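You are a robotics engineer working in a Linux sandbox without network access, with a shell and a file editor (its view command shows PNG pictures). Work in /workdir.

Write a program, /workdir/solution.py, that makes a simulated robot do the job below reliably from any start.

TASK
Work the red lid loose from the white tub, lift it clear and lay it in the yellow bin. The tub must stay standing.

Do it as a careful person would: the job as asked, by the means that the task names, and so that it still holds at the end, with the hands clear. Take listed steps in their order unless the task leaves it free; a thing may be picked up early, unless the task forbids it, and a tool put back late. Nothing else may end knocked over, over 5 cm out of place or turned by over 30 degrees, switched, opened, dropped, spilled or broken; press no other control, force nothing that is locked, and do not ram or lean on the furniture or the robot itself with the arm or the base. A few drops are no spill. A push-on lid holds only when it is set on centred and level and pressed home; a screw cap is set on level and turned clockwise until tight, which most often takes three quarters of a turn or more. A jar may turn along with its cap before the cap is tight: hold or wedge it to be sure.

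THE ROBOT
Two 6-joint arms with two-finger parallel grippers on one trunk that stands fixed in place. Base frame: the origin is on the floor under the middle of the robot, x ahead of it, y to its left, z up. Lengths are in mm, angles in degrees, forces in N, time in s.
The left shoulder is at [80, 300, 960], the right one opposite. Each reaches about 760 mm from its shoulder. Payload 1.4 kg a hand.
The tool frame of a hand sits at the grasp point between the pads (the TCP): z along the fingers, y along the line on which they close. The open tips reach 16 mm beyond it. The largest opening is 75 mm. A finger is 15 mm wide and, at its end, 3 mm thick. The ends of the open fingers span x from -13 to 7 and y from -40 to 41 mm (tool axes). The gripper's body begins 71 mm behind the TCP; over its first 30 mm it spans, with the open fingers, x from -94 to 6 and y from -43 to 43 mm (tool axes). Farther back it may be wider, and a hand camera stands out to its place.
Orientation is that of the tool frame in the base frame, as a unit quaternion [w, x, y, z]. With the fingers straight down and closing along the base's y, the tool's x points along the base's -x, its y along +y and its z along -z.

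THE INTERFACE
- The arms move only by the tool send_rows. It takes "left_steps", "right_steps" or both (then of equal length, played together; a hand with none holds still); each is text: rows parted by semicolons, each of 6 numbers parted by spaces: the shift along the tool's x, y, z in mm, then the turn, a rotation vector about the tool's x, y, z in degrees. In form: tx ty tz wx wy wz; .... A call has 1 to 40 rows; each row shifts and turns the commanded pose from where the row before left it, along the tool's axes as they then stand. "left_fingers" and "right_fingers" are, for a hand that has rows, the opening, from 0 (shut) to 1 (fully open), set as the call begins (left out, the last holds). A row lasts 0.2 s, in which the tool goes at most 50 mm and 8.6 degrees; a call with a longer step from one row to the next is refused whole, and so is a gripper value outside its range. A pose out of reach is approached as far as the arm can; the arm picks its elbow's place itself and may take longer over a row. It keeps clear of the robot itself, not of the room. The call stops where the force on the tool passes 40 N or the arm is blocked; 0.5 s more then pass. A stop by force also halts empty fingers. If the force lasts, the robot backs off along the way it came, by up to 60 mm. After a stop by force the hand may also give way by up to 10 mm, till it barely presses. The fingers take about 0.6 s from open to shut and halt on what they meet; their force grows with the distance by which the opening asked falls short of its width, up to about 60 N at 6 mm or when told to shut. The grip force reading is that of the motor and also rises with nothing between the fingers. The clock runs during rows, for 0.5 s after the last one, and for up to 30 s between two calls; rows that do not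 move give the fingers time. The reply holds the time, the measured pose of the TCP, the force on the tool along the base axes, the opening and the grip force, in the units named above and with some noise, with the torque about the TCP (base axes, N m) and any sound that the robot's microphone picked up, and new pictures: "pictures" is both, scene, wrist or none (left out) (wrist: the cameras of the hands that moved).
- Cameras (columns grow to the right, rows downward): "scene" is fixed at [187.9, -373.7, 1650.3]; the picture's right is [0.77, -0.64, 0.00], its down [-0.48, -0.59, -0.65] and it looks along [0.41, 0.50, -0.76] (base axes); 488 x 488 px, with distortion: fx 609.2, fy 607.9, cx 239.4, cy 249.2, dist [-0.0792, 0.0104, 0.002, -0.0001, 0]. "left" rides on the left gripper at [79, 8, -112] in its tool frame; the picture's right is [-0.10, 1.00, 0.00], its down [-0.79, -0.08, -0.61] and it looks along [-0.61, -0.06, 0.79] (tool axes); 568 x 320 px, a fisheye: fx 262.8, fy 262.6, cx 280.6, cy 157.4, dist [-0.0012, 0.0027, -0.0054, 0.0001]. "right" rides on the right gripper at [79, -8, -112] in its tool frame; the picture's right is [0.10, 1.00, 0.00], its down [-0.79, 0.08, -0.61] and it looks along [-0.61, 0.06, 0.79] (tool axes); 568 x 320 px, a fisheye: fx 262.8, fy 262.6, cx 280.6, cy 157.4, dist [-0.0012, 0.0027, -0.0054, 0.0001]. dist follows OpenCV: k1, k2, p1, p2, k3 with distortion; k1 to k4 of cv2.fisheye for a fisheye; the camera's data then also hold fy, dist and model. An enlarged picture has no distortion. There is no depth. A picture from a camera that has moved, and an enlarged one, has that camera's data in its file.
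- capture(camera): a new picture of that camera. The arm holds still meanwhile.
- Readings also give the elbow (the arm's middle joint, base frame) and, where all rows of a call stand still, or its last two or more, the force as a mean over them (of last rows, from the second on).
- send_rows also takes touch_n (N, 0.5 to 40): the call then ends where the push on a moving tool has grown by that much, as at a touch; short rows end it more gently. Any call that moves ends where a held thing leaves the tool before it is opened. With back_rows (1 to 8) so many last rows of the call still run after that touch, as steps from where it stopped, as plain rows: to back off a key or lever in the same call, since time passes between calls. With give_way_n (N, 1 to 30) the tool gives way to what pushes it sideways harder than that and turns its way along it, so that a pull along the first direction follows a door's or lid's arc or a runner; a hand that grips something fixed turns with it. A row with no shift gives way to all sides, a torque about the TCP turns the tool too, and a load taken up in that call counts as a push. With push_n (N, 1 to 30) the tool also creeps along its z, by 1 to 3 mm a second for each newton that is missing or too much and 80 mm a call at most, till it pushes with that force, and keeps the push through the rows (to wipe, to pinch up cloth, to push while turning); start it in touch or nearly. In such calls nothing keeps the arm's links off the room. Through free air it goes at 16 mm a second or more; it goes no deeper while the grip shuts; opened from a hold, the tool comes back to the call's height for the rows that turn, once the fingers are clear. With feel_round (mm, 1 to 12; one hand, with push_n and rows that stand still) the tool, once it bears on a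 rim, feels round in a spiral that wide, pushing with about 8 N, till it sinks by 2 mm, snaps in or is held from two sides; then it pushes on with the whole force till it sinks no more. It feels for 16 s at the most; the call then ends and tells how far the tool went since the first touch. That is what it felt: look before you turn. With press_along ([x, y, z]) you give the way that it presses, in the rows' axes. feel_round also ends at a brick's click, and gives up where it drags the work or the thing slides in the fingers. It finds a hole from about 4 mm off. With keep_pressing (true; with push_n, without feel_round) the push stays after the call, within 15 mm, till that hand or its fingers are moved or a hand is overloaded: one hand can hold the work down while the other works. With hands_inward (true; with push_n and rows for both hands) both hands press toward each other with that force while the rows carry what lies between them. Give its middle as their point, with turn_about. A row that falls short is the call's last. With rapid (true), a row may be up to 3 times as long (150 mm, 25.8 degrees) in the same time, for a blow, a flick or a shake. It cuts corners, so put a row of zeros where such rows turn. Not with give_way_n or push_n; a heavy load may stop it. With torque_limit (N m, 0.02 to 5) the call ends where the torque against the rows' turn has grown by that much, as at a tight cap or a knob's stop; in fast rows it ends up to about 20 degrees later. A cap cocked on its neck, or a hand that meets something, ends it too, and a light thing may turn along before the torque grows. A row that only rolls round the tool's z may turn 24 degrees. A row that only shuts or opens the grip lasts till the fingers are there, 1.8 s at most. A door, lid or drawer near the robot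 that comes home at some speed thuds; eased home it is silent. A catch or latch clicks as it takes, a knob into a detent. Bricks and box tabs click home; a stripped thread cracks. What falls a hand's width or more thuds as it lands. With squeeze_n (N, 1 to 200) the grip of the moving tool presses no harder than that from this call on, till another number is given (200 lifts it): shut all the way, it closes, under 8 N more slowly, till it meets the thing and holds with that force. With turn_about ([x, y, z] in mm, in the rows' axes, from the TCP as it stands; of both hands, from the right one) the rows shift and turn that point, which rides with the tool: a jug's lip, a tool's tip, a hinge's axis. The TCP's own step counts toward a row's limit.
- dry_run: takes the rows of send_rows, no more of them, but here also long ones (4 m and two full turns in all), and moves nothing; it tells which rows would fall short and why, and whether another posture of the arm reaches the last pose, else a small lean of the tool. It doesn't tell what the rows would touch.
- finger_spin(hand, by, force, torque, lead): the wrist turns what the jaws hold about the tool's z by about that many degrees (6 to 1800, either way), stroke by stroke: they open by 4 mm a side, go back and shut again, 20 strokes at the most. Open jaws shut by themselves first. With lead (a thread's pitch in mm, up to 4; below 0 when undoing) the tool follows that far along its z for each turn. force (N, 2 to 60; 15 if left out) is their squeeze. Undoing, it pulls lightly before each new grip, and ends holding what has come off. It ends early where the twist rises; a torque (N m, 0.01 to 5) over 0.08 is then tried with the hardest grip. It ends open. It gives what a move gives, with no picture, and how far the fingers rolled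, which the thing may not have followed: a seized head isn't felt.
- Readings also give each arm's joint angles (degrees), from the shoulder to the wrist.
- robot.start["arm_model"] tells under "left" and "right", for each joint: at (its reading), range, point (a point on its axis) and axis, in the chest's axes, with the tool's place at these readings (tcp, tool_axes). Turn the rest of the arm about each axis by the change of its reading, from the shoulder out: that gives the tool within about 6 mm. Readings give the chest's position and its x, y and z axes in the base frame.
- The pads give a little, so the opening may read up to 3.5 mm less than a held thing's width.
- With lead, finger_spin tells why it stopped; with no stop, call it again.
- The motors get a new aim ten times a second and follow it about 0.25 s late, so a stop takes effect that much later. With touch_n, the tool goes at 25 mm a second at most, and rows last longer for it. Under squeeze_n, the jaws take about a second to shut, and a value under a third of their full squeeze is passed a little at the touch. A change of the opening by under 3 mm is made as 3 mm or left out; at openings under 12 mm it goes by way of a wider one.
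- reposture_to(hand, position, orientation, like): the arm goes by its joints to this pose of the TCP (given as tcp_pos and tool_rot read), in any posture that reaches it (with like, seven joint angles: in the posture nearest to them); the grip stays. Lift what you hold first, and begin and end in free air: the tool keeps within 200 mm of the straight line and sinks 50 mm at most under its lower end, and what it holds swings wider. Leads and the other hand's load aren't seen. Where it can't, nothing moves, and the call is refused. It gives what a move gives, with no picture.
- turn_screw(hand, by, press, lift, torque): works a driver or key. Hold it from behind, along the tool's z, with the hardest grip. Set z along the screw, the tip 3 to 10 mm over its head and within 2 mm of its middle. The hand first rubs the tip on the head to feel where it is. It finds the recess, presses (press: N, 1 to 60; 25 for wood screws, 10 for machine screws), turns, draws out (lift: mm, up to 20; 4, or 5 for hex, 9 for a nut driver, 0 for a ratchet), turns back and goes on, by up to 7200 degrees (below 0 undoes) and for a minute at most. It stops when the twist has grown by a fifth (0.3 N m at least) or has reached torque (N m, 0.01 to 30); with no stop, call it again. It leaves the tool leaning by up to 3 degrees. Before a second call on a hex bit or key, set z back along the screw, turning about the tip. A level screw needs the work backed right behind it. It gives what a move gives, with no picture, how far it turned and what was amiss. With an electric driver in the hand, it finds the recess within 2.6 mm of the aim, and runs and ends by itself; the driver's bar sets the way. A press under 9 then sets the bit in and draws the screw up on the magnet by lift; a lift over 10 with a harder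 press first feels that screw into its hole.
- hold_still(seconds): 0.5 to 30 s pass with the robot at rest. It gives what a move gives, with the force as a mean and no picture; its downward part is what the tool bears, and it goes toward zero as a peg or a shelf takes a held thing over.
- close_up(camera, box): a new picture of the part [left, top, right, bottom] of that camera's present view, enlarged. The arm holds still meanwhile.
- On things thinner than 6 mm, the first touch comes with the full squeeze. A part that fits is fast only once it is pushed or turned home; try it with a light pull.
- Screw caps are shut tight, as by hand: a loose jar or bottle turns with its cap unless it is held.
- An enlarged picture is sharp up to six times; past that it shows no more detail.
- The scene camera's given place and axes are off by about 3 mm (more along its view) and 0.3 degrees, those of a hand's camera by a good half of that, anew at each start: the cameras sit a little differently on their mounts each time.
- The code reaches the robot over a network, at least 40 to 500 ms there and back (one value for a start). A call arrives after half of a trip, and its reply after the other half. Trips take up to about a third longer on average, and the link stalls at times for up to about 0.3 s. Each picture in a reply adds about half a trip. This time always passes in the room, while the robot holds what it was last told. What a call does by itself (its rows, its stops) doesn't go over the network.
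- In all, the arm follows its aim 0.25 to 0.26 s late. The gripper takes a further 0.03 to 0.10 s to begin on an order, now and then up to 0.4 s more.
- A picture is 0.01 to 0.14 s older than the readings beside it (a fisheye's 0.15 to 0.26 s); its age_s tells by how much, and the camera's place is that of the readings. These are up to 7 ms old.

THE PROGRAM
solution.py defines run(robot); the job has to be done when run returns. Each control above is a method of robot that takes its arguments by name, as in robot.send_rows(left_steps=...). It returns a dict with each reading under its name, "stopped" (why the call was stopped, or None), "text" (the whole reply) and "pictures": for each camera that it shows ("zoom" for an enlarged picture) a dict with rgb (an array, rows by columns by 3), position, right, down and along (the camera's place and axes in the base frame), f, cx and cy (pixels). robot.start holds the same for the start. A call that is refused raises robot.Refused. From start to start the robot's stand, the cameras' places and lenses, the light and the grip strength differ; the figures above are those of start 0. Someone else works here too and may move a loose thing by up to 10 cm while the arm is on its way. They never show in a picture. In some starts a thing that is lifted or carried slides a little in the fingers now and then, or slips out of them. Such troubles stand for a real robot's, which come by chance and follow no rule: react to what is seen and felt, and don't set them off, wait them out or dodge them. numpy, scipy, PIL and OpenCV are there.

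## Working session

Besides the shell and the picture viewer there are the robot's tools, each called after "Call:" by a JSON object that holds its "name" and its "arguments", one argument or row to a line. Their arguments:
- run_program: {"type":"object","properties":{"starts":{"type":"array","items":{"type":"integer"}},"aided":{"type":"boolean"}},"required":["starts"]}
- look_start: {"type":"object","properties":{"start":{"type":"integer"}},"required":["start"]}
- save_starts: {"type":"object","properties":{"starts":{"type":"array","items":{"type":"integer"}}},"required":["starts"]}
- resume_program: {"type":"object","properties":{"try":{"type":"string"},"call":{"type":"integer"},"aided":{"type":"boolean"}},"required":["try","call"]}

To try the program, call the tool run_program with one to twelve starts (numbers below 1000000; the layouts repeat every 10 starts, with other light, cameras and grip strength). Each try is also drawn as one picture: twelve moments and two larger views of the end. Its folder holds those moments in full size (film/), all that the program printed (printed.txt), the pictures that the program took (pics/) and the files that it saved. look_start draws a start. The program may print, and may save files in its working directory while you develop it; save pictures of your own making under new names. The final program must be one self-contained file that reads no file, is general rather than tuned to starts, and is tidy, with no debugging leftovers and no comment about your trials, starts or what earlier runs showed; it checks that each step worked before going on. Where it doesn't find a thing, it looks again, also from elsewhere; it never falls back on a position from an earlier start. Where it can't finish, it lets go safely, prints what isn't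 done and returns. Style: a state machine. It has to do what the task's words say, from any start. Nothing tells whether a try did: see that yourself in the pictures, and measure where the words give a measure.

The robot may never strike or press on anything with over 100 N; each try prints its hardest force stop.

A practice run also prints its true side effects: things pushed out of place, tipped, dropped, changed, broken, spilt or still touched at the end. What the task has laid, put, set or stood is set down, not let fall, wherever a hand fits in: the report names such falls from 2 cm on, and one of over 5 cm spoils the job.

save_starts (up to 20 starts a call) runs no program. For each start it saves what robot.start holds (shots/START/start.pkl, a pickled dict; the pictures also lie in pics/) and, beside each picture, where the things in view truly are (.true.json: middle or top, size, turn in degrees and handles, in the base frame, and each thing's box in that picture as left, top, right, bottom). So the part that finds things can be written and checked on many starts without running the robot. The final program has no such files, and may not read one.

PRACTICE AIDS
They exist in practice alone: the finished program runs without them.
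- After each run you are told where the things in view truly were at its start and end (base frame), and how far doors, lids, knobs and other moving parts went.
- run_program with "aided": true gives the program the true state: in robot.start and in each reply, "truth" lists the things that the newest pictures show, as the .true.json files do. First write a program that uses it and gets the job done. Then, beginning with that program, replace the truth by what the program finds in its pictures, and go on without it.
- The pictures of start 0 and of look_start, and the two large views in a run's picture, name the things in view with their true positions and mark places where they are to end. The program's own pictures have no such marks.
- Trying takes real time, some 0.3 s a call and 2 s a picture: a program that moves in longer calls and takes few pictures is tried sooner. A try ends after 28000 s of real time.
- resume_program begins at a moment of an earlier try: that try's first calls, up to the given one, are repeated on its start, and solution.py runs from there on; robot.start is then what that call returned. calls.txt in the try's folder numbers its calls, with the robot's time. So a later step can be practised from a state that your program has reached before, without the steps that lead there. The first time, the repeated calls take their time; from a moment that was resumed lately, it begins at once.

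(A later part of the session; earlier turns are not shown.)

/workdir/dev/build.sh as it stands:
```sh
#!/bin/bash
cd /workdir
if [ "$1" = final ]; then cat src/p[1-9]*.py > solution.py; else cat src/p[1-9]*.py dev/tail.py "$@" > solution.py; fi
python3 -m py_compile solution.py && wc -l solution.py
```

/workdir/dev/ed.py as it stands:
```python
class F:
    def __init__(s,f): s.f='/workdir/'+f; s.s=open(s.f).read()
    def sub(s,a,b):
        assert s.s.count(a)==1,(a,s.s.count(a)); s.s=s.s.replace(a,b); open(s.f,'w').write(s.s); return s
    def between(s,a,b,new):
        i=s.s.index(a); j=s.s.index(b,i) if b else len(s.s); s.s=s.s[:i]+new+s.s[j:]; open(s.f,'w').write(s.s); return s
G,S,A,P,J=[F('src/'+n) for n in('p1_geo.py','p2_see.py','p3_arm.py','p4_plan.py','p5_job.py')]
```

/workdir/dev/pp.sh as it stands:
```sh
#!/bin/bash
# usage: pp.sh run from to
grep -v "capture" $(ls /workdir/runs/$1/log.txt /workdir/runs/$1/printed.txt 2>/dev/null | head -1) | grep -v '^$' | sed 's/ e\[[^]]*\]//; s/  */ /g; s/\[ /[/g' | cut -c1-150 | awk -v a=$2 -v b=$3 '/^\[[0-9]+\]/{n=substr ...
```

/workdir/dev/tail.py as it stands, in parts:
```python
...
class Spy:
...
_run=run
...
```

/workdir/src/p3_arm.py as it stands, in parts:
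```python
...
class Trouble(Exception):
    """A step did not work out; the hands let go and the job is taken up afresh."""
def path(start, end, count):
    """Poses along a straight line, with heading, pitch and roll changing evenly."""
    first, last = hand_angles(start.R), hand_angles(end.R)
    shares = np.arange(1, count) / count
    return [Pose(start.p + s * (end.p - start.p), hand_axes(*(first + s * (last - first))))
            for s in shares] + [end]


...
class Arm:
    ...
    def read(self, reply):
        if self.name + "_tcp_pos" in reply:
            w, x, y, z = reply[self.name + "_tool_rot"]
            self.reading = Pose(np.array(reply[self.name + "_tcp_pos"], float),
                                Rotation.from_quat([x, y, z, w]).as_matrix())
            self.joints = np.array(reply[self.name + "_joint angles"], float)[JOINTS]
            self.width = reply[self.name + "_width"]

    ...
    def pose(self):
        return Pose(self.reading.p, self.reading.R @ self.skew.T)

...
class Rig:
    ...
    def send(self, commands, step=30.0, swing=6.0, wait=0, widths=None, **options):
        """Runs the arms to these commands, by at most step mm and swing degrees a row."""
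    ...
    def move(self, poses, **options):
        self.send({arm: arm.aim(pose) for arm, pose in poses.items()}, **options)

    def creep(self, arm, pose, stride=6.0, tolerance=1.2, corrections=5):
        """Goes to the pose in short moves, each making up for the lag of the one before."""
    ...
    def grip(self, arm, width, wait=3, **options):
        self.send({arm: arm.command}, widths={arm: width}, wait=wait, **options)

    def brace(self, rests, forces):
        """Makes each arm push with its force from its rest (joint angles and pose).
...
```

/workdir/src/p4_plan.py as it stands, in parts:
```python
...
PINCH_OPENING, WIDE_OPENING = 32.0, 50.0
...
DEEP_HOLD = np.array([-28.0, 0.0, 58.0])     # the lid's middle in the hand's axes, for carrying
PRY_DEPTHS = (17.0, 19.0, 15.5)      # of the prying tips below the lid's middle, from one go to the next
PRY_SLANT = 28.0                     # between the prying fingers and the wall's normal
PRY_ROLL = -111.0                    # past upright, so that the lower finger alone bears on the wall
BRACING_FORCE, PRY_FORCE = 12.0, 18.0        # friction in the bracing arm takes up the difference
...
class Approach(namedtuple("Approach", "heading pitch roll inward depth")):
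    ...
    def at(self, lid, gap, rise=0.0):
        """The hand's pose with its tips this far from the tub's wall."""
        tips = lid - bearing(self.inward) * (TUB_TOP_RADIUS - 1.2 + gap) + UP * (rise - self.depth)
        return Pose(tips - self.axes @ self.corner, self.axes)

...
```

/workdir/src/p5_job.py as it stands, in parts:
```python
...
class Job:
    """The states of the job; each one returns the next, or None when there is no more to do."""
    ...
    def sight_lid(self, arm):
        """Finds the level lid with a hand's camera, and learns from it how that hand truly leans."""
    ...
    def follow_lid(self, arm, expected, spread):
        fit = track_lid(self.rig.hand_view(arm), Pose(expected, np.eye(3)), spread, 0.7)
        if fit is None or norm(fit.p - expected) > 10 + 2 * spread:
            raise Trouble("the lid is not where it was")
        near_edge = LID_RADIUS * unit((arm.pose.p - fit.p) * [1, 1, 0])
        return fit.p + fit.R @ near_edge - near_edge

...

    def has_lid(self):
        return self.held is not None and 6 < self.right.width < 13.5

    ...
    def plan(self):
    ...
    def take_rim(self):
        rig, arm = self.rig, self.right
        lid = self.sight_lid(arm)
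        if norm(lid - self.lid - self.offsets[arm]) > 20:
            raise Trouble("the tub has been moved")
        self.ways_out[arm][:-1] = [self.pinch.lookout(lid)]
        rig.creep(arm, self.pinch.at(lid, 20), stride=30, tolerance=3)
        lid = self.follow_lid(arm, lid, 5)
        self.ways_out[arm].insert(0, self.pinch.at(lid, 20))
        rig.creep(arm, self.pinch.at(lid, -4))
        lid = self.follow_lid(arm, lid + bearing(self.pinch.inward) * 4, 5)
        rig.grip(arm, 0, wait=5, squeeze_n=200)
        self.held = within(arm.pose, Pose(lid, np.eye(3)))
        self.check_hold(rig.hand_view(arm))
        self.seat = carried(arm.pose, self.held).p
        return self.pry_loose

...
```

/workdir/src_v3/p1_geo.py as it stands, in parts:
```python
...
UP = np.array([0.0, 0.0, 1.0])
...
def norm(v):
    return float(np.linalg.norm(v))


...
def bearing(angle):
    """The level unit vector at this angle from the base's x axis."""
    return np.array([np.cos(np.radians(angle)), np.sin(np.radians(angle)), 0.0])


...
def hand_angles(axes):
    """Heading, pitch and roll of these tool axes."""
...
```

View /workdir/runs/038_start16/film.png

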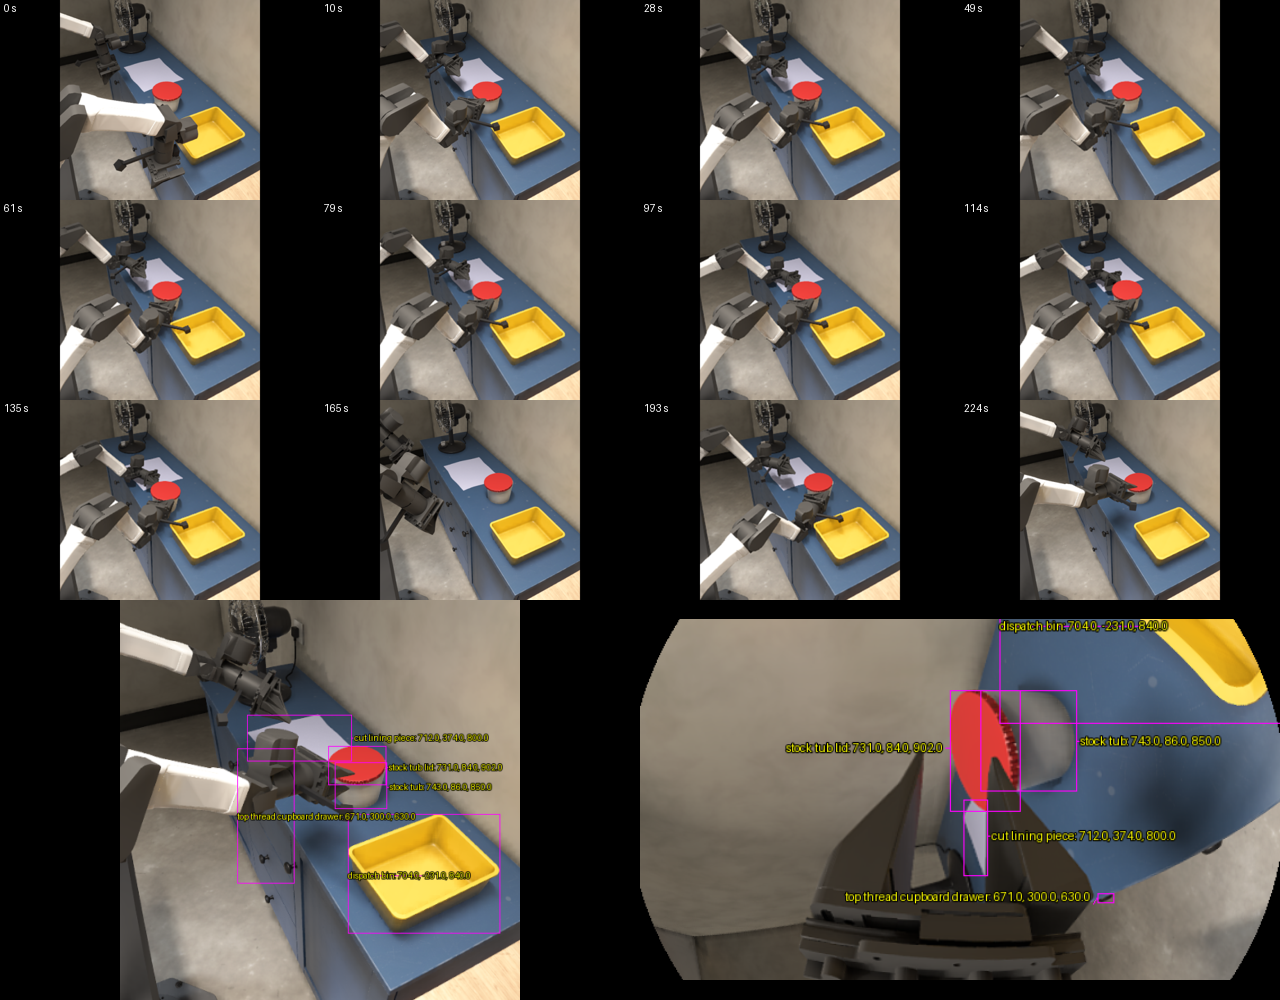

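```bash
cd /workdir; cat > dev/goes.py <<'EOF'
import sys,re,glob,numpy as np
def vec(s): return np.array(s.split(),float)
for run in sys.argv[1:]:
  for d in sorted(glob.glob(f'/workdir/runs/{run}*')):
    L=open(d+'/log.txt').read().split('\n'); tub=None; lid=None; go=None; out=[]; held=None; rp=None
    for l in L:
        m=re.search(r'tub \[([^]]*)\]',l)
        if m and ' T ' in l: tub=vec(m[1])
        m=re.search(r'track_lid \[([^]]*)\]',l)
        if m: lid=vec(m[1])
        m=re.search(r'PLAN \[([^]]*)\] \[([^]]*)\]',l)
        if m: plan=(vec(m[1]),vec(m[2]))
        m=re.match(r'\[(\d+)\] \d+s (\S+) (l|r) p\[([^]]*)\] a\[([^]]*)\] e\[([^]]*)\] F\[([^]]*)\] w(\S+) g(\S+)',l)
        if m:
            n,who,arm,p,a,e,F,w,g=m.groups(); p,a,e,F=map(vec,(p,a,e,F))
            if who=='grip<take_rim':
                tips=p+16*np.array([np.cos(np.radians(a[0])),np.sin(np.radians(a[0])),0]); out.append(f"  pinch r{np.linalg.norm((tips-lid)[:2]):.1f} dz{p[2]-lid[2]:.1f} w{w} g{g} plan {plan[0][[0,3]]} {plan[1][[0,3]]}")
            if who.startswith('brace'):
                if go is None: go=dict(n=n,F=[],z=[],tz=[],t0=tub,w=0,pop=False,ws=[],lid=lid)
                if arm=='l': go['e']=e
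            if who=='grip<pry_loose': go['F'].append(F); go['z'].append(p[2]-go['lid'][2]); go['ws'].append(float(w)); go['tz'].append(tub[2]-850)
            if go and (who=='pry_loose' or 'clear' in who):
                out.append(f"  go@{go['n']} {'POP' if go['pop'] else 'no '} w{go['ws'][-1]:.0f} N{np.mean(go['F'],0)[1]:.1f} e{np.linalg.norm(go['e']):.0f} z {' '.join('%.0f'%-z for z in go['z'])} | tub {' '.join('%d'%z for z in go['tz'])} | moved {(tub-go['t0'])[:2]}"); go=None
        if 'heard: pop' in l and go: go['pop']=True
    print(d.split('/')[-1]); print('\n'.join(out))
EOF
python3 dev/goes.py 038; grep -n "^\[9[4-6]\]" runs/038_start16/log.txt | cut -c1-200
```

```text
038_start14
  pinch r65.9 dz-0.1 w9.9 g60 plan [50. 75.] [-70. -98.]
  go@31 POP w22 N14.7 e72 z 17 16 17 15 | tub 0 0 0 0 | moved [ -5. -12.]
038_start15
  pinch r64.5 dz0.8 w10.0 g59 plan [45. 80.] [-65. -93.]
  go@33 POP w26 N13.5 e70 z 19 19 18 18 19 | tub 0 0 0 0 0 | moved [ 2. -4.]
038_start16
  pinch r64.8 dz-1.0 w0.0 g35 plan [45. 85.] [-60. -88.]
  pinch r62.7 dz0.6 w9.7 g50 plan [45. 80.] [-60. -88.]
  go@66 no  w44 N13.7 e83 z 17 18 18 19 19 19 20 20 20 | tub 0 3 3 3 4 5 6 7 6 | moved [  0. -10.]
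  go@92 POP w13 N7.5 e83 z 18 15 | tub 2 1 | moved [98. 35.]
  pinch r70.3 dz15.0 w0.0 g39 plan [45. 85.] [-45. -73.]
038_start17
  pinch r64.2 dz-1.4 w10.0 g50 plan [45. 85.] [-60. -88.]
  go@33 POP w31 N14.7 e79 z 17 17 17 18 19 18 | tub 1 1 0 2 2 3 | moved [ 2. -5.]
038_start18
  pinch r66.2 dz0.7 w9.9 g55 plan [50. 75.] [-70. -98.]
  go@39 POP w18 N13.7 e67 z 15 14 13 | tub 1 1 0 | moved [ 0. -4.]
038_start19
  pinch r65.0 dz-1.1 w9.9 g57 plan [45. 80.] [-65. -93.]
  go@35 POP w30 N14.7 e74 z 18 17 17 18 18 21 | tub 1 1 1 1 1 2 | moved [ 3. -6.]
038_start20
  pinch r68.8 dz-0.4 w10.1 g59 plan [50. 75.] [-70. -98.]
  go@38 POP w21 N15.1 e69 z 13 13 17 16 | tub 0 2 1 0 | moved [-1. -7.]
038_start21
  pinch r70.6 dz1.4 w9.9 g49 plan [45. 80.] [-65. -93.]
  go@37 no  w44 N13.5 e72 z 18 18 18 18 19 20 21 21 20 | tub 0 0 1 1 1 2 3 4 5 | moved [ 3. -5.]
  go@66 no  w44 N13.8 e74 z 23 22 24 24 26 24 24 23 25 | tub 2 2 3 2 3 2 4 4 5 | moved [ 4. -6.]
  go@95 no  w44 N15.2 e75 z 16 17 18 16 18 19 19 23 22 | tub 2 2 3 4 6 7 7 9 7 | moved [-2. -3.]
  pinch r68.1 dz1.8 w9.9 g50 plan [45. 80.] [-65. -93.]
  go@151 POP w18 N14.9 e72 z 18 18 17 | tub 1 0 0 | moved [ 0. -4.]
038_start22
  pinch r65.1 dz-0.6 w9.9 g53 plan [45. 85.] [-60. -88.]
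  go@38 no  w44 N14.3 e84 z 18 18 18 18 19 20 20 20 22 | tub 1 0 1 1 1 1 2 4 5 | moved [ 3. -7.]
  go@65 no  w44 N14.5 e83 z 21 21 22 22 22 22 22 22 22 | tub 1 2 2 2 2 2 3 3 4 | moved [ 3. -6.]
  go@94 POP w30 N14.5 e83 z 14 14 14 15 15 15 | tub 2 3 3 3 4 5 | moved [ 3. -7.]
038_start23
  pinch r68.5 dz3.4 w9.9 g54 plan [45. 85.] [-60. -88.]
  go@34 POP w40 N14.2 e78 z 18 18 20 19 20 20 21 20 | tub 1 0 0 1 2 4 5 7 | moved [ 3. -6.]
038_start24
  pinch r67.0 dz0.2 w9.8 g60 plan [50. 80.] [-70. -98.]
  go@32 POP w12 N15.1 e67 z 15 15 | tub 0 1 | moved [-2. -2.]
038_start25
  pinch r66.7 dz1.3 w9.9 g59 plan [45. 80.] [-65. -93.]
  go@34 POP w36 N14.4 e71 z 20 20 20 20 20 21 21 | tub 1 0 1 1 1 1 1 | moved [ 4. -6.]
158:[94] 138s brace<pry_loose l p[662.3 109.3 868.8] a[ -62.1   -0.6 -110.7] e[ 40.5  70.8 -16.3] F[ 3.7 14.4 -3.7] w0.0 g36
160:[95] 139s grip<pry_loose l p[661.1 108.7 870. ] a[ -62.5   -0.6 -110.7] e[ 39.3  70.2 -15.1] F[ 5.1 14.6 -2.7] w8.0 g0
162:[96] 141s grip<pry_loose l p[613.7  40.1 873. ] a[ -76.1   -1.7 -111.5] e[ -8.1   1.6 -12.1] F[-0.7  0.5  0.2] w13.0 g0
```

```bash
cd /workdir; for s in 21 22 16 23 17; do grep -n "grip<take_rim" runs/038_start$s/log.txt | cut -c1-60; done; dev/pp.sh 038_start21 20 50 | cut -c1-130; python3 - <<'EOF'
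import json,numpy as np
np.set_printoptions(precision=1,suppress=True)
for s in (21,22,14):
  for l in open(f'/workdir/runs/038_start{s}/joints.jsonl'):
    d=json.loads(l)
    if d['who'][0]=='brace' and d['n']<45: print(s,d['n'],d['arm'],np.array(d['q']),np.array(d['lag']))
EOF
```

```text
41:[23] 26s grip<take_rim r p[628.5  78.9 908.9] a[ 44.5  -0
243:[136] 166s grip<take_rim r p[629.9  78.6 909.2] a[ 45.1 
39:[23] 23s grip<take_rim r p[631.1 -25.9 906.9] a[ 45.1  -0
33:[19] 26s grip<take_rim r p[627.4 -28.5 911.7] a[ 44.8   0
81:[51] 76s grip<take_rim r p[623.2 -25.1 914.4] a[ 45.   -0
223:[135] 211s grip<take_rim r p[702.   -1.2 929.2] a[ 45.  
36:[21] 28s grip<take_rim r p[636.6  25.4 903. ] a[ 44.8  -0
33:[19] 29s grip<take_rim r p[637.3  18.1 895.3] a[ 44.9  -0
[20] 22s creep<take_rim r p[627.4 80.9 907.2] a[45.3 0. -90.1] F[1.8 1.4 -1.3] w31.9 g0
[21] 23s creep<take_rim r p[628.4 79.4 907.2] a[44.8 -0. -90. ] F[0. -0.4 -0.8] w31.9 g0
 track_lid [646.7 160.4 907.5] t1 rot[-0.3 -0.7 0. ] cost 6.8 mis 0.27 seen 0.99
[23] 26s grip<take_rim r p[628.5 78.9 908.9] a[44.5 -0.5 -90.1] F[0.5 -0.3 1.1] w9.9 g49
 find_held_lid [645.8 161. 907.7] t1 rot[0.3 -0.8 -45.5] cost 11.1 mis 0.45 seen 1.01
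 find_lid [639.1 156.9 901.2] t0 rot[0.1 0.4 0. ] cost 6.5 mis 0.23 seen 0.99
[27] 27s creep<pry_loose l p[589.7 254. 932.6] a[-64.9 2.8 -93.7] F[-8.4 -1.9 3.1] w0.0 g39
[28] 29s creep<pry_loose l p[607.6 260.5 916.2] a[-65.1 1.8 -100.3] F[-5.6 -1.2 3.8] w0.0 g38
 track_lid [638.6 156.3 900.9] t0 rot[0. -0.2 0. ] cost 6.2 mis 0.17 seen 0.86
[30] 30s creep<pry_loose l p[625. 262. 903.8] a[-65. 0.7 -105. ] F[-9. -1.6 4.8] w0.0 g39
[31] 31s creep<pry_loose l p[641.9 258.2 882.4] a[-65.3 -0.2 -110. ] F[-9.5 -2.5 4. ] w0.0 g39
 track_lid [633.2 156.1 901.4] t1 rot[0.2 -0.6 0. ] cost 7.0 mis 0.26 seen 0.56
[33] 33s creep<pry_loose l p[640.4 250.7 877.3] a[-65.2 -0.1 -110.4] F[-3.8 -0.9 0.3] w0.0 g39
[34] 34s creep<pry_loose l p[639.4 247.5 886.1] a[-65. -0.3 -110. ] F[13.1 3.6 -6. ] w0.0 g38
[35] 35s creep<pry_loose l p[636.8 241.5 883.8] a[-65.2 0. -110.2] F[7.1 2.8 -4.5] w0.0 g39
[36] 36s creep<pry_loose l p[634.5 235.9 881.8] a[-64.8 0.2 -111.5] F[0.3 0.5 0.4] w0.0 g39
[37] 39s brace<pry_loose l p[633.5 233. 882.3] a[-65.5 0.2 -111.4] F[1.7 4.1 -1.3] w0.0 g39
[37] 39s brace<pry_loose r p[626.1 82.6 909.1] a[45.1 -0.6 -90. ] F[0.1 -3.4 -0.4] w9.9 g50
 T tub [650 158 850] t0 y89 lid [650 158 898] t0 y89
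[38] 42s brace<pry_loose l p[632.3 229.6 882.3] a[-66. 0. -111.6] F[-5.5 9.8 0.9] w0.0 g38
[38] 42s brace<pry_loose r p[623.6 85.7 909.2] a[45.8 -0.7 -90. ] F[-1.6 -10.9 3.1] w9.9 g50
[39] 44s brace<pry_loose l p[632.1 226.4 882.9] a[-66.3 0.3 -111.1] F[-2.6 13.4 0.1] w0.0 g39
 T tub [650 157 850] t0 y90 lid [650 157 898] t0 y90
[40] 45s grip<pry_loose l p[631.3 224.7 883.4] a[-66.8 0.3 -111.1] F[-3. 13.3 0.2] w8.4 g2
 T tub [651 156 850] t0 y90 lid [651 156 898] t0 y90
[41] 46s grip<pry_loose l p[630.9 223.7 883.5] a[-67. 0.2 -111.1] F[1.6 14.5 -2.7] w12.9 g0
 T tub [652 155 851] t0 y90 lid [652 155 898] t0 y90
[42] 47s grip<pry_loose l p[630.4 223.2 883.6] a[-67.2 0.3 -111. ] F[2.2 14.5 -2.4] w17.5 g0
 T tub [652 155 851] t1 y90 lid [652 154 898] t1 y90
[43] 49s grip<pry_loose l p[629.9 222. 883.1] a[-67.4 0.3 -111.3] F[-2.7 12.2 0.3] w22.0 g0
 T tub [653 154 851] t1 y90 lid [653 153 899] t1 y90
[44] 50s grip<pry_loose l p[629.8 221.5 882.6] a[-67.5 0.4 -111.3] F[1.7 14.6 -2.2] w25.8 g0
 T tub [653 153 852] t1 y90
[45] 51s grip<pry_loose l p[628.8 220.6 881.7] a[-67.8 0.3 -111.7] F[0.5 12.6 -1.6] w30.4 g0
 T tub [653 153 853] t1 y90 lid [653 152 901] t1 y90
[46] 52s grip<pry_loose l p[627.4 219.9 880.7] a[-68.2 0.3 -111.9] F[-1. 13.6 -0.9] w35.3 g0
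 T tub [653 153 854] t1 y91 lid [653 152 902] t1 y90
[47] 53s grip<pry_loose l p[626.5 219.3 880.2] a[-68.4 0.4 -111.1] F[0.8 13.2 -2.6] w39.5 g0
 T tub [653 153 855] t2 y91 lid [653 151 903] t2 y91
[48] 54s grip<pry_loose l p[626.2 219.3 881.4] a[-68.6 0.3 -110.6] F[0.9 13.4 -1.4] w44.1 g0
 T tub [654 153 858] t2 y91 lid [653 151 906] t2 y91
[49] 56s pry_loose l p[630.8 229.7 882.6] a[-66.7 0.1 -110.1] F[-10.4 -1.5 3.3] w48.6 g0
[49] 56s pry_loose r p[631.8 72.2 916.4] a[43.5 -2.1 -90.4] F[-3.4 -2.3 0.9] w9.9 g50
 T tub [655 152 862] t3 y91 lid [654 150 909] t3 y90
[50] 58s move<pry_loose l p[637.1 257.2 887.6] a[-64.7 -0.1 -109.5] F[-7.3 -2.5 3.7] w49.0 g0
 T tub [653 153 852] t2 y91 lid [653 152 900] t2 y90
21 37 left [-10.6  76.6  64.8 -52.2  14.4 108.1] [ 1.8 -0.3  0.4 -0.5 -1.4 -0.1]
21 37 right [ 35.3  64.1  84.1 -61.1  80.  -87.8] [ 1.6  0.   0.3  1.2 -3.9  0.1]
21 38 left [-10.3  76.6  64.8 -52.8  14.2 108.6] [ 4.3 -0.8  1.  -1.1 -3.8 -0.6]
21 38 right [ 35.5  64.2  84.1 -61.2  79.6 -87.8] [ 4.1 -0.5  2.   2.1 -9.4  0.6]
21 39 left [ -9.9  76.3  64.8 -51.2  14.1 107.1] [ 6.2 -0.9  1.8 -2.9 -6.2  0.3]
22 38 left [  1.2  75.2  67.6 -50.   30.6 110.5] [ 1.9 -0.4  0.2 -0.7 -1.4 -0.2]
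22 38 right [ 24.2  57.5 100.9 -71.3  68.3 -87.4] [ 1.8  0.   0.3  1.2 -4.1  0.2]
22 39 left [  1.5  75.2  67.5 -50.2  30.4 110.4] [ 4.5 -1.1  0.8 -1.6 -3.9 -0.2]
22 39 right [ 24.4  57.5 100.9 -71.3  67.9 -87.4] [  4.3  -0.4   2.1   1.7 -10.1   0.7]
22 40 left [  2.   75.2  67.2 -50.   30.8 110.6] [ 6.3 -1.9  2.3 -3.3 -6.6 -0.4]
14 31 left [ -5.6  75.2  70.2 -55.6  13.9 114. ] [ 1.9 -0.1 -0.  -0.5 -1.6 -0. ]
14 31 right [ 32.7  54.1 108.7 -77.   72.5 -91.5] [ 1.4  0.2 -0.   1.4 -3.5  0. ]
14 32 left [ -5.4  75.2  70.3 -55.9  13.7 114.3] [ 4.3 -0.6  0.7 -1.4 -4.1 -0.3]
14 32 right [ 32.9  54.1 108.6 -77.   72.3 -91.4] [ 3.3  0.1  0.9  2.5 -8.3  0.4]
14 33 left [ -5.1  75.3  70.  -56.   13.6 114.3] [ 6.3 -1.1  1.6 -2.2 -6.2 -0.5]
```

```bash
cd /workdir; cat > /tmp/e.py <<'EOF'
exec(open('/workdir/dev/ed.py').read())
P.sub("PRY_DEPTHS = (17.0, 19.0, 15.5) ","PRY_DEPTHS = (15.5, 15.5, 17.5) ")
J.sub('''        rig.creep(arm, self.pinch.at(lid, -4))
        lid = self.follow_lid(arm, lid + bearing(self.pinch.inward) * 4, 5)
        rig.grip(arm, 0, wait=5, squeeze_n=200)
''','''        rig.creep(arm, self.pinch.at(lid, 2), tolerance=2)
        lid = self.touch_wall(self.follow_lid(arm, lid, 5))
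        rig.grip(arm, 0, wait=5, squeeze_n=200)
''')
J.sub('''    def has_lid(self):''','''    def touch_wall(self, lid):
        """Inches the right hand on until the tub is seen to go along with it; gives the lid's new place."""
        arm, inward = self.right, bearing(self.pinch.inward)
        for _ in range(5):
            hand, before = arm.pose.p, lid
            gap = (lid - self.pinch.at(lid, 0).p) @ inward - (lid - hand) @ inward
            self.rig.creep(arm, self.pinch.at(lid, -gap - 4.5), tolerance=[2.5, 2.5, 1.8], corrections=3)
            lid = self.follow_lid(arm, lid + inward * 2, 5)
            if (lid - before) @ inward > max(2.0, 0.55 * (arm.pose.p - hand) @ inward):
                return lid
        raise Trouble("the fingers do not meet the tub")

    def has_lid(self):''')
EOF
python3 /tmp/e.py
cat > dev/y1_base.py <<'EOF'
import contextlib
OUT=[]
def tub(): 
    t=JOB.rig.robot.truth['stock tub']; return np.array(t['centre'])
def pry_loose(self):
    rig, left, right = self.rig, self.left, self.right
    c=dict(depth=15.5,upl=.12,upr=-.15,wmax=42,step=4.5,lift=0,Nr=12,Nl=18,slant=28,roll=-111,w0=0); c.update(LADDER[self.pries])
    pry = self.pry._replace(depth=c['depth'],inward=self.pry.heading-c['slant'],roll=c['roll'])
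    lid = self.sight_lid(left)
    lookout = pry.lookout(lid)
    self.ways_out[left][:-1] = [lookout]
    rig.creep(left, path(lookout, pry.at(lid, 22), 2)[0], stride=30, tolerance=5)
    lid = self.follow_lid(left, lid, 6)
    rig.creep(left, pry.at(lid, 22), stride=25, tolerance=3)
    lid = self.follow_lid(left, lid, 3)
    self.ways_out[left].insert(0, pry.at(lid, 22))
    rig.creep(left, pry.at(lid, 0), tolerance=[4, 4, 1.8])
    rests = {arm: (arm.joints, arm.reading) for arm in rig.arms}
    across = bearing(pry.inward + 180 + np.clip((self.pinch.inward - pry.inward - 180) / 2, -15, 15))
    rig.popped = False; t0=tub(); r0=right.pose.p
    for push in (5, c['Nr']):
        rig.brace(rests, {left: push * (c['upl'] * UP - across), right: push * (across + c['upr'] * UP)})
    if c['Nl']>c['Nr']: rig.brace(rests, {left: c['Nl'] * (c['upl'] * UP - across)})
    width = 4; zs=[]; ts=[]
    while width < c['wmax'] and not rig.popped:
        width += c['step']
        rig.grip(left, width, wait=1); zs.append(lid[2]-left.pose.p[2]); ts.append(tub()[2]-850)
    OUT.append(f"{LADDER[self.pries]} {'POP' if rig.popped else 'no'} w{left.width:.0f} z {zs[0]:.0f}>{zs[-1]:.0f} tub {''.join('%x'%min(15,x) for x in map(int,ts))} mv{(tub()-t0)[:2].astype(int)} rz{right.pose.p[2]-r0[2]:.0f}" if zs else 'POP in brace')
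    rig.send({left: rests[left][1], right: rests[right][1]}, step=15, swing=5)
    rig.move({left: self.ways_out[left].pop(0)}, step=8)
    self.pries += 1
    if rig.popped or self.pries==len(LADDER): return None
    rig.move({left: self.ways_out[left].pop(0)}, step=15, wait=1, widths={left: 0})
    rig.grip(right, PINCH_OPENING); self.held=None
    while len(self.ways_out[right])>1: rig.move({right:self.ways_out[right].pop(0)},step=12)
    self.offsets[right]=self.sight_lid(right)-self.lid
    return self.take_rim
Job.pry_loose=pry_loose
MOST_TROUBLES=1
def run(robot):
    with open('log.txt','w') as f, contextlib.redirect_stdout(f): _run(Spy(robot))
    print('\n'.join(OUT+JOB.troubles))
EOF
cat > dev/y1.py <<'EOF'
LADDER=[dict(Nr=8,Nl=11),dict(Nr=10,Nl=14),dict(Nr=12,Nl=18),dict(Nr=13,Nl=21)]
EOF
dev/build.sh dev/y1_base.py dev/y1.py
```

```text
1074 solution.py
```

Call:
{"name": "run_program", "arguments": {
  "starts": [21,16],
  "aided": true
}}

```text
start 21: the program ran to its end; ended at 52 s after 46 calls; force stops 0; side effects: stock tub is still touched; stock tub/cap is still touched; picture: runs/039_start21/film.png
truly, at the start (base frame, mm): stock tub middle [650.0, 150.0, 850.0], turned 90.0 degrees; stock tub lid middle [650.0, 150.0, 898.0], turned 90.0 degrees; dispatch bin middle [690.0, -120.0, 840.0], turned 90.0 degrees; cut lining piece middle [709.0, 461.0, 800.0], its own corners [[855.0, 314.0, 800.0], [836.0, 614.0, 800.0], [573.0, 604.0, 800.0], [591.0, 304.0, 800.0]], 100% lying open; top thread cupboard drawer middle [671.0, 400.0, 630.0], slid to 0.0 (shut 0.0, open 308.0); impulse sealer cord middle [748.0, -502.0, 895.0]; impulse sealer middle [480.0, -730.0, 925.0], turned 90.0 degrees
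truly, at the end (base frame, mm): stock tub middle [651.0, 155.0, 850.0], turned 89.0 degrees; stock tub lid middle [651.0, 154.0, 902.0], turned 89.0 degrees; dispatch bin middle [690.0, -120.0, 840.0], turned 90.0 degrees; cut lining piece middle [709.0, 461.0, 800.0], its own corners [[855.0, 314.0, 800.0], [836.0, 614.0, 800.0], [573.0, 604.0, 800.0], [591.0, 304.0, 800.0]], 100% lying open; top thread cupboard drawer middle [671.0, 400.0, 630.0], slid to 0.0 (shut 0.0, open 308.0)
truly, parts that move: top thread cupboard drawer slides from 0 (shut) to 308 (open) mm: 0 at the start, 0 to 0 on the way, 0 at the end
{'Nr': 8, 'Nl': 11} POP w26 z 16>19 tub 10022 mv[-1 -1] rz2

start 16: the program ran to its end; ended at 43 s after 30 calls; force stops 0; side effects: none; picture: runs/039_start16/film.png
truly, at the start (base frame, mm): stock tub middle [650.0, 50.0, 850.0], turned 90.0 degrees; dispatch bin middle [690.0, -220.0, 840.0], turned 90.0 degrees; cut lining piece middle [709.0, 361.0, 800.0], its own corners [[855.0, 214.0, 800.0], [836.0, 514.0, 800.0], [573.0, 504.0, 800.0], [591.0, 204.0, 800.0]], 100% lying open; stock tub lid middle [650.0, 50.0, 898.0], turned 90.0 degrees; top thread cupboard drawer middle [671.0, 300.0, 630.0], slid to 0.0 (shut 0.0, open 308.0)
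truly, at the end (base frame, mm): stock tub middle [650.0, 50.0, 850.0], turned 90.0 degrees; stock tub lid middle [650.0, 50.0, 898.0], turned 90.0 degrees; dispatch bin middle [690.0, -220.0, 840.0], turned 90.0 degrees; cut lining piece middle [709.0, 361.0, 800.0], its own corners [[855.0, 214.0, 800.0], [836.0, 514.0, 800.0], [573.0, 504.0, 800.0], [591.0, 204.0, 800.0]], 100% lying open; top thread cupboard drawer middle [671.0, 300.0, 630.0], slid to 0.0 (shut 0.0, open 308.0)
truly, parts that move: top thread cupboard drawer slides from 0 (shut) to 308 (open) mm: 0 at the start, 0 to 0 on the way, 0 at the end
the lid is not in the fingers
```

```bash
cd /workdir; dev/pp.sh 039_start16 9 30 | cut -c1-130; dev/pp.sh 039_start21 13 46 | cut -c1-130 | grep -v "creep<pry"; ls runs/039_start16/pics | tail -8
```

```text
[10] 15s creep<take_rim r p[589. -53.4 944.8] a[45. 2.3 -89.6] F[-3.9 -1.8 2.9] w32.4 g0
[11] 16s creep<take_rim r p[607.5 -54.8 930.8] a[45.4 0.7 -89.9] F[-3.7 -1.6 3.6] w32.4 g0
[12] 17s creep<take_rim r p[625.8 -53.5 913.7] a[45.2 -0.4 -90.3] F[-4.8 -1.6 4.8] w32.4 g0
 track_lid [641. 43.6 911.6] t0 rot[0.1 -0.3 0. ] cost 4.0 mis 0.24 seen 1.00
[14] 19s creep<take_rim r p[626. -49. 912.6] a[45.3 -0.3 -90.1] F[-2.8 -2.5 0.1] w32.4 g0
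[15] 21s creep<take_rim r p[626.3 -44.6 913.8] a[45. -0.4 -90.3] F[-3.5 -1.7 1.7] w32.4 g0
[16] 22s creep<take_rim r p[626.2 -41. 912.3] a[45.1 -0.2 -89.9] F[-3.4 -2.2 1.8] w32.4 g0
[17] 23s creep<take_rim r p[627.3 -35.1 908.7] a[44.9 0.5 -89.9] F[-5.3 -1.8 4. ] w32.4 g0
[18] 25s creep<take_rim r p[625.3 -34.5 912.4] a[45.1 -0.3 -90. ] F[3.2 1.1 -4.9] w32.4 g0
[19] 26s creep<take_rim r p[626.8 -35.5 911.2] a[45. 0.1 -90. ] F[-1.2 -0.1 -2.1] w32.4 g0
 track_lid [640.1 44.1 913.5] t1 rot[0.6 -0.4 0. ] cost 4.3 mis 0.22 seen 1.02
[21] 28s creep<touch_wall r p[626. -31.1 912.4] a[45.1 -0. -90.1] F[-3.5 -1.6 -1.2] w32.4 g0
 track_lid [638.8 46.8 913.3] t0 rot[0.2 -0.3 0. ] cost 5.4 mis 0.23 seen 1.01
[23] 31s grip<take_rim r p[626.2 -30.9 912.6] a[45.1 0. -90. ] F[-1. -1.2 -1.4] w0.0 g36
Trouble: the lid is not in the fingers
[25] 33s clear_hands<recover l p[603.8 138.7 930. ] a[-60.2 3.6 -89.1] F[0.8 0.7 0.2] w0.0 g35
[25] 33s clear_hands<recover r p[626. -30.9 912.4] a[45.1 0. -90. ] F[2.6 0.9 -1. ] w0.0 g35
[26] 35s grip<clear_hands r p[625.9 -30.7 912.3] a[45.1 0. -90. ] F[2.3 0. -1.1] w32.0 g0
[27] 38s move<clear_hands l p[541.9 171. 986. ] a[-45.8 28. -81.9] F[4.6 0. -1.8] w0.0 g34
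[28] 39s move<clear_hands r p[623.1 -50.8 900.8] a[45. 1.1 -89.6] F[3.7 1.8 -3.7] w32.0 g0
[29] 41s move<clear_hands r p[569.7 -59.2 950.4] a[45.1 4.2 -89.5] F[4.8 1.4 -3. ] w32.0 g0
[30] 43s move<clear_hands r p[540.2 -73.7 983.6] a[31.5 29. -80.9] F[1. 0.1 -3.6] w32.0 g0
Not done: the lid is not in the bin.
[14] 16s creep<take_rim r p[626.5 62. 908.2] a[45.3 -0.8 -90.2] F[-4.9 -3.2 2. ] w31.9 g0
[15] 17s creep<take_rim r p[626.1 70. 904.5] a[45.1 0.6 -89.9] F[0.9 -0.1 -1.8] w31.9 g0
[16] 18s creep<take_rim r p[628.1 73.4 907.4] a[44.6 -0.1 -90. ] F[-6.1 -4.5 2.9] w31.9 g0
 track_lid [644.7 154.2 906.8] t1 rot[-0.6 -0.4 0. ] cost 6.2 mis 0.27 seen 1.00
[18] 19s creep<touch_wall r p[626.2 77.5 908.4] a[44.8 -0.2 -89.9] F[-4.2 -4.1 2.5] w31.9 g0
 T tub [650 154 850] t0 y89 lid [650 154 898] t0 y89
 track_lid [644.1 158. 907. ] t1 rot[-0.7 -0.5 0. ] cost 5.2 mis 0.24 seen 1.00
[20] 22s grip<take_rim r p[626. 77.9 908.7] a[44.9 -0.3 -90. ] F[-2.7 -3. 2. ] w9.9 g50
 T tub [650 155 850] t0 y89 lid [650 155 898] t0 y89
 find_held_lid [644.3 159.3 907.4] t1 rot[-0.1 -0.7 -45.1] cost 9.9 mis 0.34 seen 1.03
 find_lid [638.1 154.2 901.4] t0 rot[-0.1 0.5 0. ] cost 5.8 mis 0.24 seen 0.98
 track_lid [637. 153.8 901.5] t0 rot[0. -0.3 0. ] cost 6.2 mis 0.19 seen 0.86
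 track_lid [632.3 154.7 903. ] t1 rot[0.3 -0.5 0. ] cost 6.7 mis 0.24 seen 0.58
 T tub [650 156 850] t0 y89 lid [650 156 898] t0 y89
[37] 39s brace<pry_loose l p[633.1 231.9 885.6] a[-65.4 -0.1 -111.4] F[3.8 5.2 -1.4] w0.0 g39
[37] 39s brace<pry_loose r p[623.7 81.9 909.2] a[45.5 -0.4 -89.9] F[-1.1 -4.9 0.5] w9.9 g50
 T tub [649 156 851] t0 y89 lid [649 156 898] t0 y89
[38] 41s brace<pry_loose l p[632.4 230.7 885.5] a[-65.5 0.1 -111. ] F[6. 6.4 -2.1] w0.0 g38
[38] 41s brace<pry_loose r p[622.9 83.2 909.8] a[45.9 -0.4 -90.1] F[-0.5 -6.3 1. ] w9.9 g50
 T tub [649 156 850] t0 y89
[39] 42s brace<pry_loose l p[632.2 229. 885.8] a[-65.6 0.2 -110.7] F[4.8 9.6 -3.9] w0.0 g38
[40] 44s grip<pry_loose l p[631.9 228.5 887. ] a[-65.7 -0. -110.9] F[0.5 8.3 -0.6] w8.4 g1
 T tub [649 156 851] t0 y89 lid [650 156 898] t0 y89
[41] 45s grip<pry_loose l p[631.2 228.3 886. ] a[-65.9 0.1 -110.9] F[0.3 8.2 -2. ] w12.9 g0
 T tub [649 155 850] t0 y89
[42] 46s grip<pry_loose l p[631.1 228. 884.4] a[-65.9 0.2 -110.9] F[5.5 9.2 -3.9] w17.5 g0
 T tub [650 155 850] t0 y89 lid [650 155 898] t0 y89
[43] 48s grip<pry_loose l p[630.5 227.1 884.6] a[-66.1 0.3 -111. ] F[1. 8.7 -1.6] w21.3 g0
 T tub [650 155 852] t0 y89 lid [650 155 900] t0 y89
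[44] 49s grip<pry_loose l p[630. 226.7 884.2] a[-66.3 0.3 -110.9] F[-0.8 6.7 -2. ] w25.8 g0
 | heard: pop
 T tub [649 155 852] t1 y89 lid [650 155 901] t1 y89
[45] 50s pry_loose l p[633. 234.6 884.6] a[-64.9 0.1 -110.8] F[-7.6 -2. 2.8] w26.2 g0
[45] 50s pry_loose r p[626.7 77.1 911.6] a[44.6 -0.9 -90. ] F[-1.2 -1.2 0.9] w9.9 g50
 T tub [651 154 850] t0 y89 lid [651 154 902] t1 y89
[46] 52s move<pry_loose l p[635.9 255.5 891.4] a[-64.6 -0.1 -109.6] F[-7.2 -2.5 3.5] w26.2 g0
 T tub [651 155 850] t0 y89
Not done: the lid is not in the bin.
015_right.json
015_right.png
024_right.json
024_right.png
026_right.json
026_right.png
028_right.json
028_right.png
```

```bash
cd /workdir; cat > /tmp/e.py <<'EOF'
exec(open('/workdir/dev/ed.py').read())
P.sub("PRY_SLANT = 28.0 ","PRY_SLANT = 38.0 ")
P.sub("PRY_ROLL = -111.0 ","PRY_ROLL = -107.0 ")
J.between("    def touch_wall","    def has_lid",'''    def touch_wall(self, lid):
        """Inches the right hand on until the tub is seen to go along with it; gives the lid's new place."""
        arm, inward = self.right, bearing(self.pinch.inward)
        first = lid
        for _ in range(6):
            gap = (self.pinch.at(lid, 0).p - arm.pose.p) @ inward
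            self.rig.creep(arm, self.pinch.at(lid, gap - 5), tolerance=[3, 3, 1.8], corrections=3)
            lid = self.follow_lid(arm, lid + inward * 2, 5)
            if (lid - first) @ inward > 6:
                return lid
        raise Trouble("the fingers do not meet the tub")

''')
J.sub("rig.creep(arm, self.pinch.at(lid, 2), tolerance=2)","rig.creep(arm, self.pinch.at(lid, 5), tolerance=[3, 3, 1.8])")
F('dev/y1_base.py').sub("slant=28,roll=-111","slant=38,roll=-107").sub("t0=tub(); r0=right.pose.p","t0=tub(); r0=right.pose.p; l0=left.pose.p; h0=hand_angles(left.pose.R)[0]").sub(" rz{right"," drift{((left.pose.p-l0)-(tub()-t0))@bearing(pry.inward+90):.0f} dh{hand_angles(left.pose.R)[0]-h0:.0f} rz{right")
EOF
python3 /tmp/e.py
cat > dev/y1.py <<'EOF'
LADDER=[dict(Nr=5,Nl=6),dict(Nr=7,Nl=9),dict(Nr=9,Nl=12),dict(Nr=12,Nl=15)]
EOF
dev/build.sh dev/y1_base.py dev/y1.py
```

```text
1074 solution.py
```

Call:
{"name": "run_program", "arguments": {
  "starts": [21,16,22,23,14],
  "aided": true
}}

```text
start 21: the program ran to its end; ended at 45 s after 44 calls; force stops 0; side effects: stock tub is still touched; stock tub/cap is still touched; picture: runs/040_start21/film.png
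truly, at the start (base frame, mm): stock tub middle [650.0, 150.0, 850.0], turned 90.0 degrees; stock tub lid middle [650.0, 150.0, 898.0], turned 90.0 degrees; dispatch bin middle [690.0, -120.0, 840.0], turned 90.0 degrees; cut lining piece middle [709.0, 461.0, 800.0], its own corners [[855.0, 314.0, 800.0], [836.0, 614.0, 800.0], [573.0, 604.0, 800.0], [591.0, 304.0, 800.0]], 100% lying open; top thread cupboard drawer middle [671.0, 400.0, 630.0], slid to 0.0 (shut 0.0, open 308.0); impulse sealer cord middle [748.0, -502.0, 895.0]; impulse sealer middle [480.0, -730.0, 925.0], turned 90.0 degrees
truly, at the end (base frame, mm): stock tub middle [655.0, 163.0, 850.0], turned 91.0 degrees; stock tub lid middle [655.0, 163.0, 904.0], turned 89.0 degrees; cut lining piece middle [709.0, 461.0, 800.0], its own corners [[855.0, 314.0, 800.0], [836.0, 614.0, 800.0], [573.0, 604.0, 800.0], [591.0, 304.0, 800.0]], 100% lying open; dispatch bin middle [690.0, -120.0, 840.0], turned 90.0 degrees; top thread cupboard drawer middle [671.0, 400.0, 630.0], slid to 0.0 (shut 0.0, open 308.0)
truly, parts that move: top thread cupboard drawer slides from 0 (shut) to 308 (open) mm: 0 at the start, 0 to 0 on the way, 0 at the end
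{'Nr': 5, 'Nl': 6} POP w18 z 16>18 tub 111 mv[ 0 -1] drift-1 dh-0 rz2

start 16: the program ran to its end; ended at 204 s after 157 calls; force stops 0; side effects: stock tub is still touched; stock tub/cap is still touched; picture: runs/040_start16/film.png
truly, at the start (base frame, mm): stock tub middle [650.0, 50.0, 850.0], turned 90.0 degrees; dispatch bin middle [690.0, -220.0, 840.0], turned 90.0 degrees; cut lining piece middle [709.0, 361.0, 800.0], its own corners [[855.0, 214.0, 800.0], [836.0, 514.0, 800.0], [573.0, 504.0, 800.0], [591.0, 204.0, 800.0]], 100% lying open; stock tub lid middle [650.0, 50.0, 898.0], turned 90.0 degrees; top thread cupboard drawer middle [671.0, 300.0, 630.0], slid to 0.0 (shut 0.0, open 308.0)
truly, at the end (base frame, mm): stock tub middle [654.0, 73.0, 850.0], turned 93.0 degrees; stock tub lid middle [654.0, 73.0, 900.0], turned 93.0 degrees; cut lining piece middle [709.0, 361.0, 800.0], its own corners [[855.0, 214.0, 800.0], [836.0, 514.0, 800.0], [573.0, 504.0, 800.0], [591.0, 204.0, 800.0]], 100% lying open; dispatch bin middle [690.0, -220.0, 840.0], turned 90.0 degrees; top thread cupboard drawer middle [671.0, 300.0, 630.0], slid to 0.0 (shut 0.0, open 308.0)
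truly, parts that move: top thread cupboard drawer slides from 0 (shut) to 308 (open) mm: 0 at the start, 0 to 0 on the way, 0 at the end
{'Nr': 5, 'Nl': 6} no w44 z 15>22 tub 001223346 mv[1 0] drift-5 dh-1 rz4
{'Nr': 7, 'Nl': 9} no w45 z 14>19 tub 012345651 mv[-2 -1] drift1 dh0 rz-0
{'Nr': 9, 'Nl': 12} POP w17 z 15>14 tub 011 mv[-1 -2] drift-2 dh-1 rz2

start 22: the program ran to its end; ended at 196 s after 200 calls; force stops 0; side effects: stock tub is still touched; stock tub/cap is still touched; picture: runs/040_start22/film.png
truly, at the start (base frame, mm): stock tub middle [650.0, 50.0, 850.0], turned 90.0 degrees; dispatch bin middle [690.0, -220.0, 840.0], turned 90.0 degrees; cut lining piece middle [709.0, 361.0, 800.0], its own corners [[855.0, 214.0, 800.0], [836.0, 514.0, 800.0], [573.0, 504.0, 800.0], [591.0, 204.0, 800.0]], 100% lying open; stock tub lid middle [650.0, 50.0, 898.0], turned 90.0 degrees; top thread cupboard drawer middle [671.0, 300.0, 630.0], slid to 0.0 (shut 0.0, open 308.0)
truly, at the end (base frame, mm): stock tub middle [659.0, 86.0, 851.0], turned 95.0 degrees; stock tub lid middle [660.0, 86.0, 899.0], turned 95.0 degrees; cut lining piece middle [709.0, 361.0, 800.0], its own corners [[855.0, 214.0, 800.0], [836.0, 514.0, 800.0], [573.0, 504.0, 800.0], [591.0, 204.0, 800.0]], 100% lying open; dispatch bin middle [690.0, -220.0, 840.0], turned 90.0 degrees; top thread cupboard drawer middle [671.0, 300.0, 630.0], slid to 0.0 (shut 0.0, open 308.0)
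truly, parts that move: top thread cupboard drawer slides from 0 (shut) to 308 (open) mm: 0 at the start, 0 to 0 on the way, 0 at the end
{'Nr': 5, 'Nl': 6} no w44 z 16>20 tub 001112344 mv[0 0] drift-2 dh-0 rz2
{'Nr': 7, 'Nl': 9} no w44 z 15>19 tub 000223467 mv[ 2 -2] drift-4 dh-1 rz5
{'Nr': 9, 'Nl': 12} no w44 z 14>21 tub 101123366 mv[-1 -2] drift-3 dh-2 rz4
{'Nr': 12, 'Nl': 15} no w44 z 14>22 tub 101234566 mv[ 0 -4] drift-7 dh-2 rz5

start 23: the program ran to its end; ended at 177 s after 142 calls; force stops 0; side effects: stock tub/cap is still touched; picture: runs/040_start23/film.png
truly, at the start (base frame, mm): stock tub middle [650.0, 100.0, 850.0], turned 90.0 degrees; stock tub lid middle [650.0, 100.0, 898.0], turned 90.0 degrees; dispatch bin middle [690.0, -170.0, 840.0], turned 90.0 degrees; cut lining piece middle [709.0, 411.0, 800.0], its own corners [[855.0, 264.0, 800.0], [836.0, 564.0, 800.0], [573.0, 554.0, 800.0], [591.0, 254.0, 800.0]], 100% lying open; top thread cupboard drawer middle [671.0, 350.0, 630.0], slid to 0.0 (shut 0.0, open 308.0); impulse sealer cord middle [748.0, -552.0, 895.0]
truly, at the end (base frame, mm): stock tub middle [663.0, 128.0, 850.0], turned 92.0 degrees; stock tub lid middle [663.0, 128.0, 901.0], turned 89.0 degrees; cut lining piece middle [709.0, 411.0, 800.0], its own corners [[855.0, 264.0, 800.0], [836.0, 564.0, 800.0], [573.0, 554.0, 800.0], [591.0, 254.0, 800.0]], 100% lying open; dispatch bin middle [690.0, -170.0, 840.0], turned 90.0 degrees; top thread cupboard drawer middle [671.0, 350.0, 630.0], slid to 0.0 (shut 0.0, open 308.0)
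truly, parts that move: top thread cupboard drawer slides from 0 (shut) to 308 (open) mm: 0 at the start, 0 to 0 on the way, 0 at the end
{'Nr': 5, 'Nl': 6} no w44 z 17>22 tub 112346789 mv[ 2 -2] drift-4 dh-0 rz6
{'Nr': 7, 'Nl': 9} no w44 z 14>20 tub 112456662 mv[ 0 -2] drift-0 dh0 rz2
{'Nr': 9, 'Nl': 12} POP w17 z 17>16 tub 000 mv[-1 -2] drift-1 dh-1 rz2

start 14: the program ran to its end; ended at 143 s after 121 calls; force stops 0; side effects: none; picture: runs/040_start14/film.png
truly, at the start (base frame, mm): stock tub middle [600.0, 100.0, 850.0], turned 90.0 degrees; dispatch bin middle [640.0, -170.0, 840.0], turned 90.0 degrees; stock tub lid middle [600.0, 100.0, 898.0], turned 90.0 degrees; cut lining piece middle [659.0, 411.0, 800.0], its own corners [[805.0, 264.0, 800.0], [786.0, 564.0, 800.0], [523.0, 554.0, 800.0], [541.0, 254.0, 800.0]], 100% lying open; top thread cupboard drawer middle [621.0, 350.0, 630.0], slid to 0.0 (shut 0.0, open 308.0); impulse sealer cord middle [698.0, -552.0, 895.0]
truly, at the end (base frame, mm): stock tub middle [609.0, 117.0, 850.0], turned 90.0 degrees; stock tub lid middle [609.0, 117.0, 898.0], turned 90.0 degrees; dispatch bin middle [640.0, -170.0, 840.0], turned 90.0 degrees; cut lining piece middle [659.0, 411.0, 800.0], its own corners [[805.0, 264.0, 800.0], [786.0, 564.0, 800.0], [523.0, 554.0, 800.0], [541.0, 254.0, 800.0]], 100% lying open; top thread cupboard drawer middle [621.0, 350.0, 630.0], slid to 0.0 (shut 0.0, open 308.0)
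truly, parts that move: top thread cupboard drawer slides from 0 (shut) to 308 (open) mm: 0 at the start, 0 to 0 on the way, 0 at the end
{'Nr': 5, 'Nl': 6} no w44 z 16>19 tub 110234676 mv[ 2 -1] drift-2 dh-0 rz4
{'Nr': 7, 'Nl': 9} no w45 z 14>19 tub 111343577 mv[ 2 -2] drift-3 dh-1 rz4
the lid is not in the fingers
```

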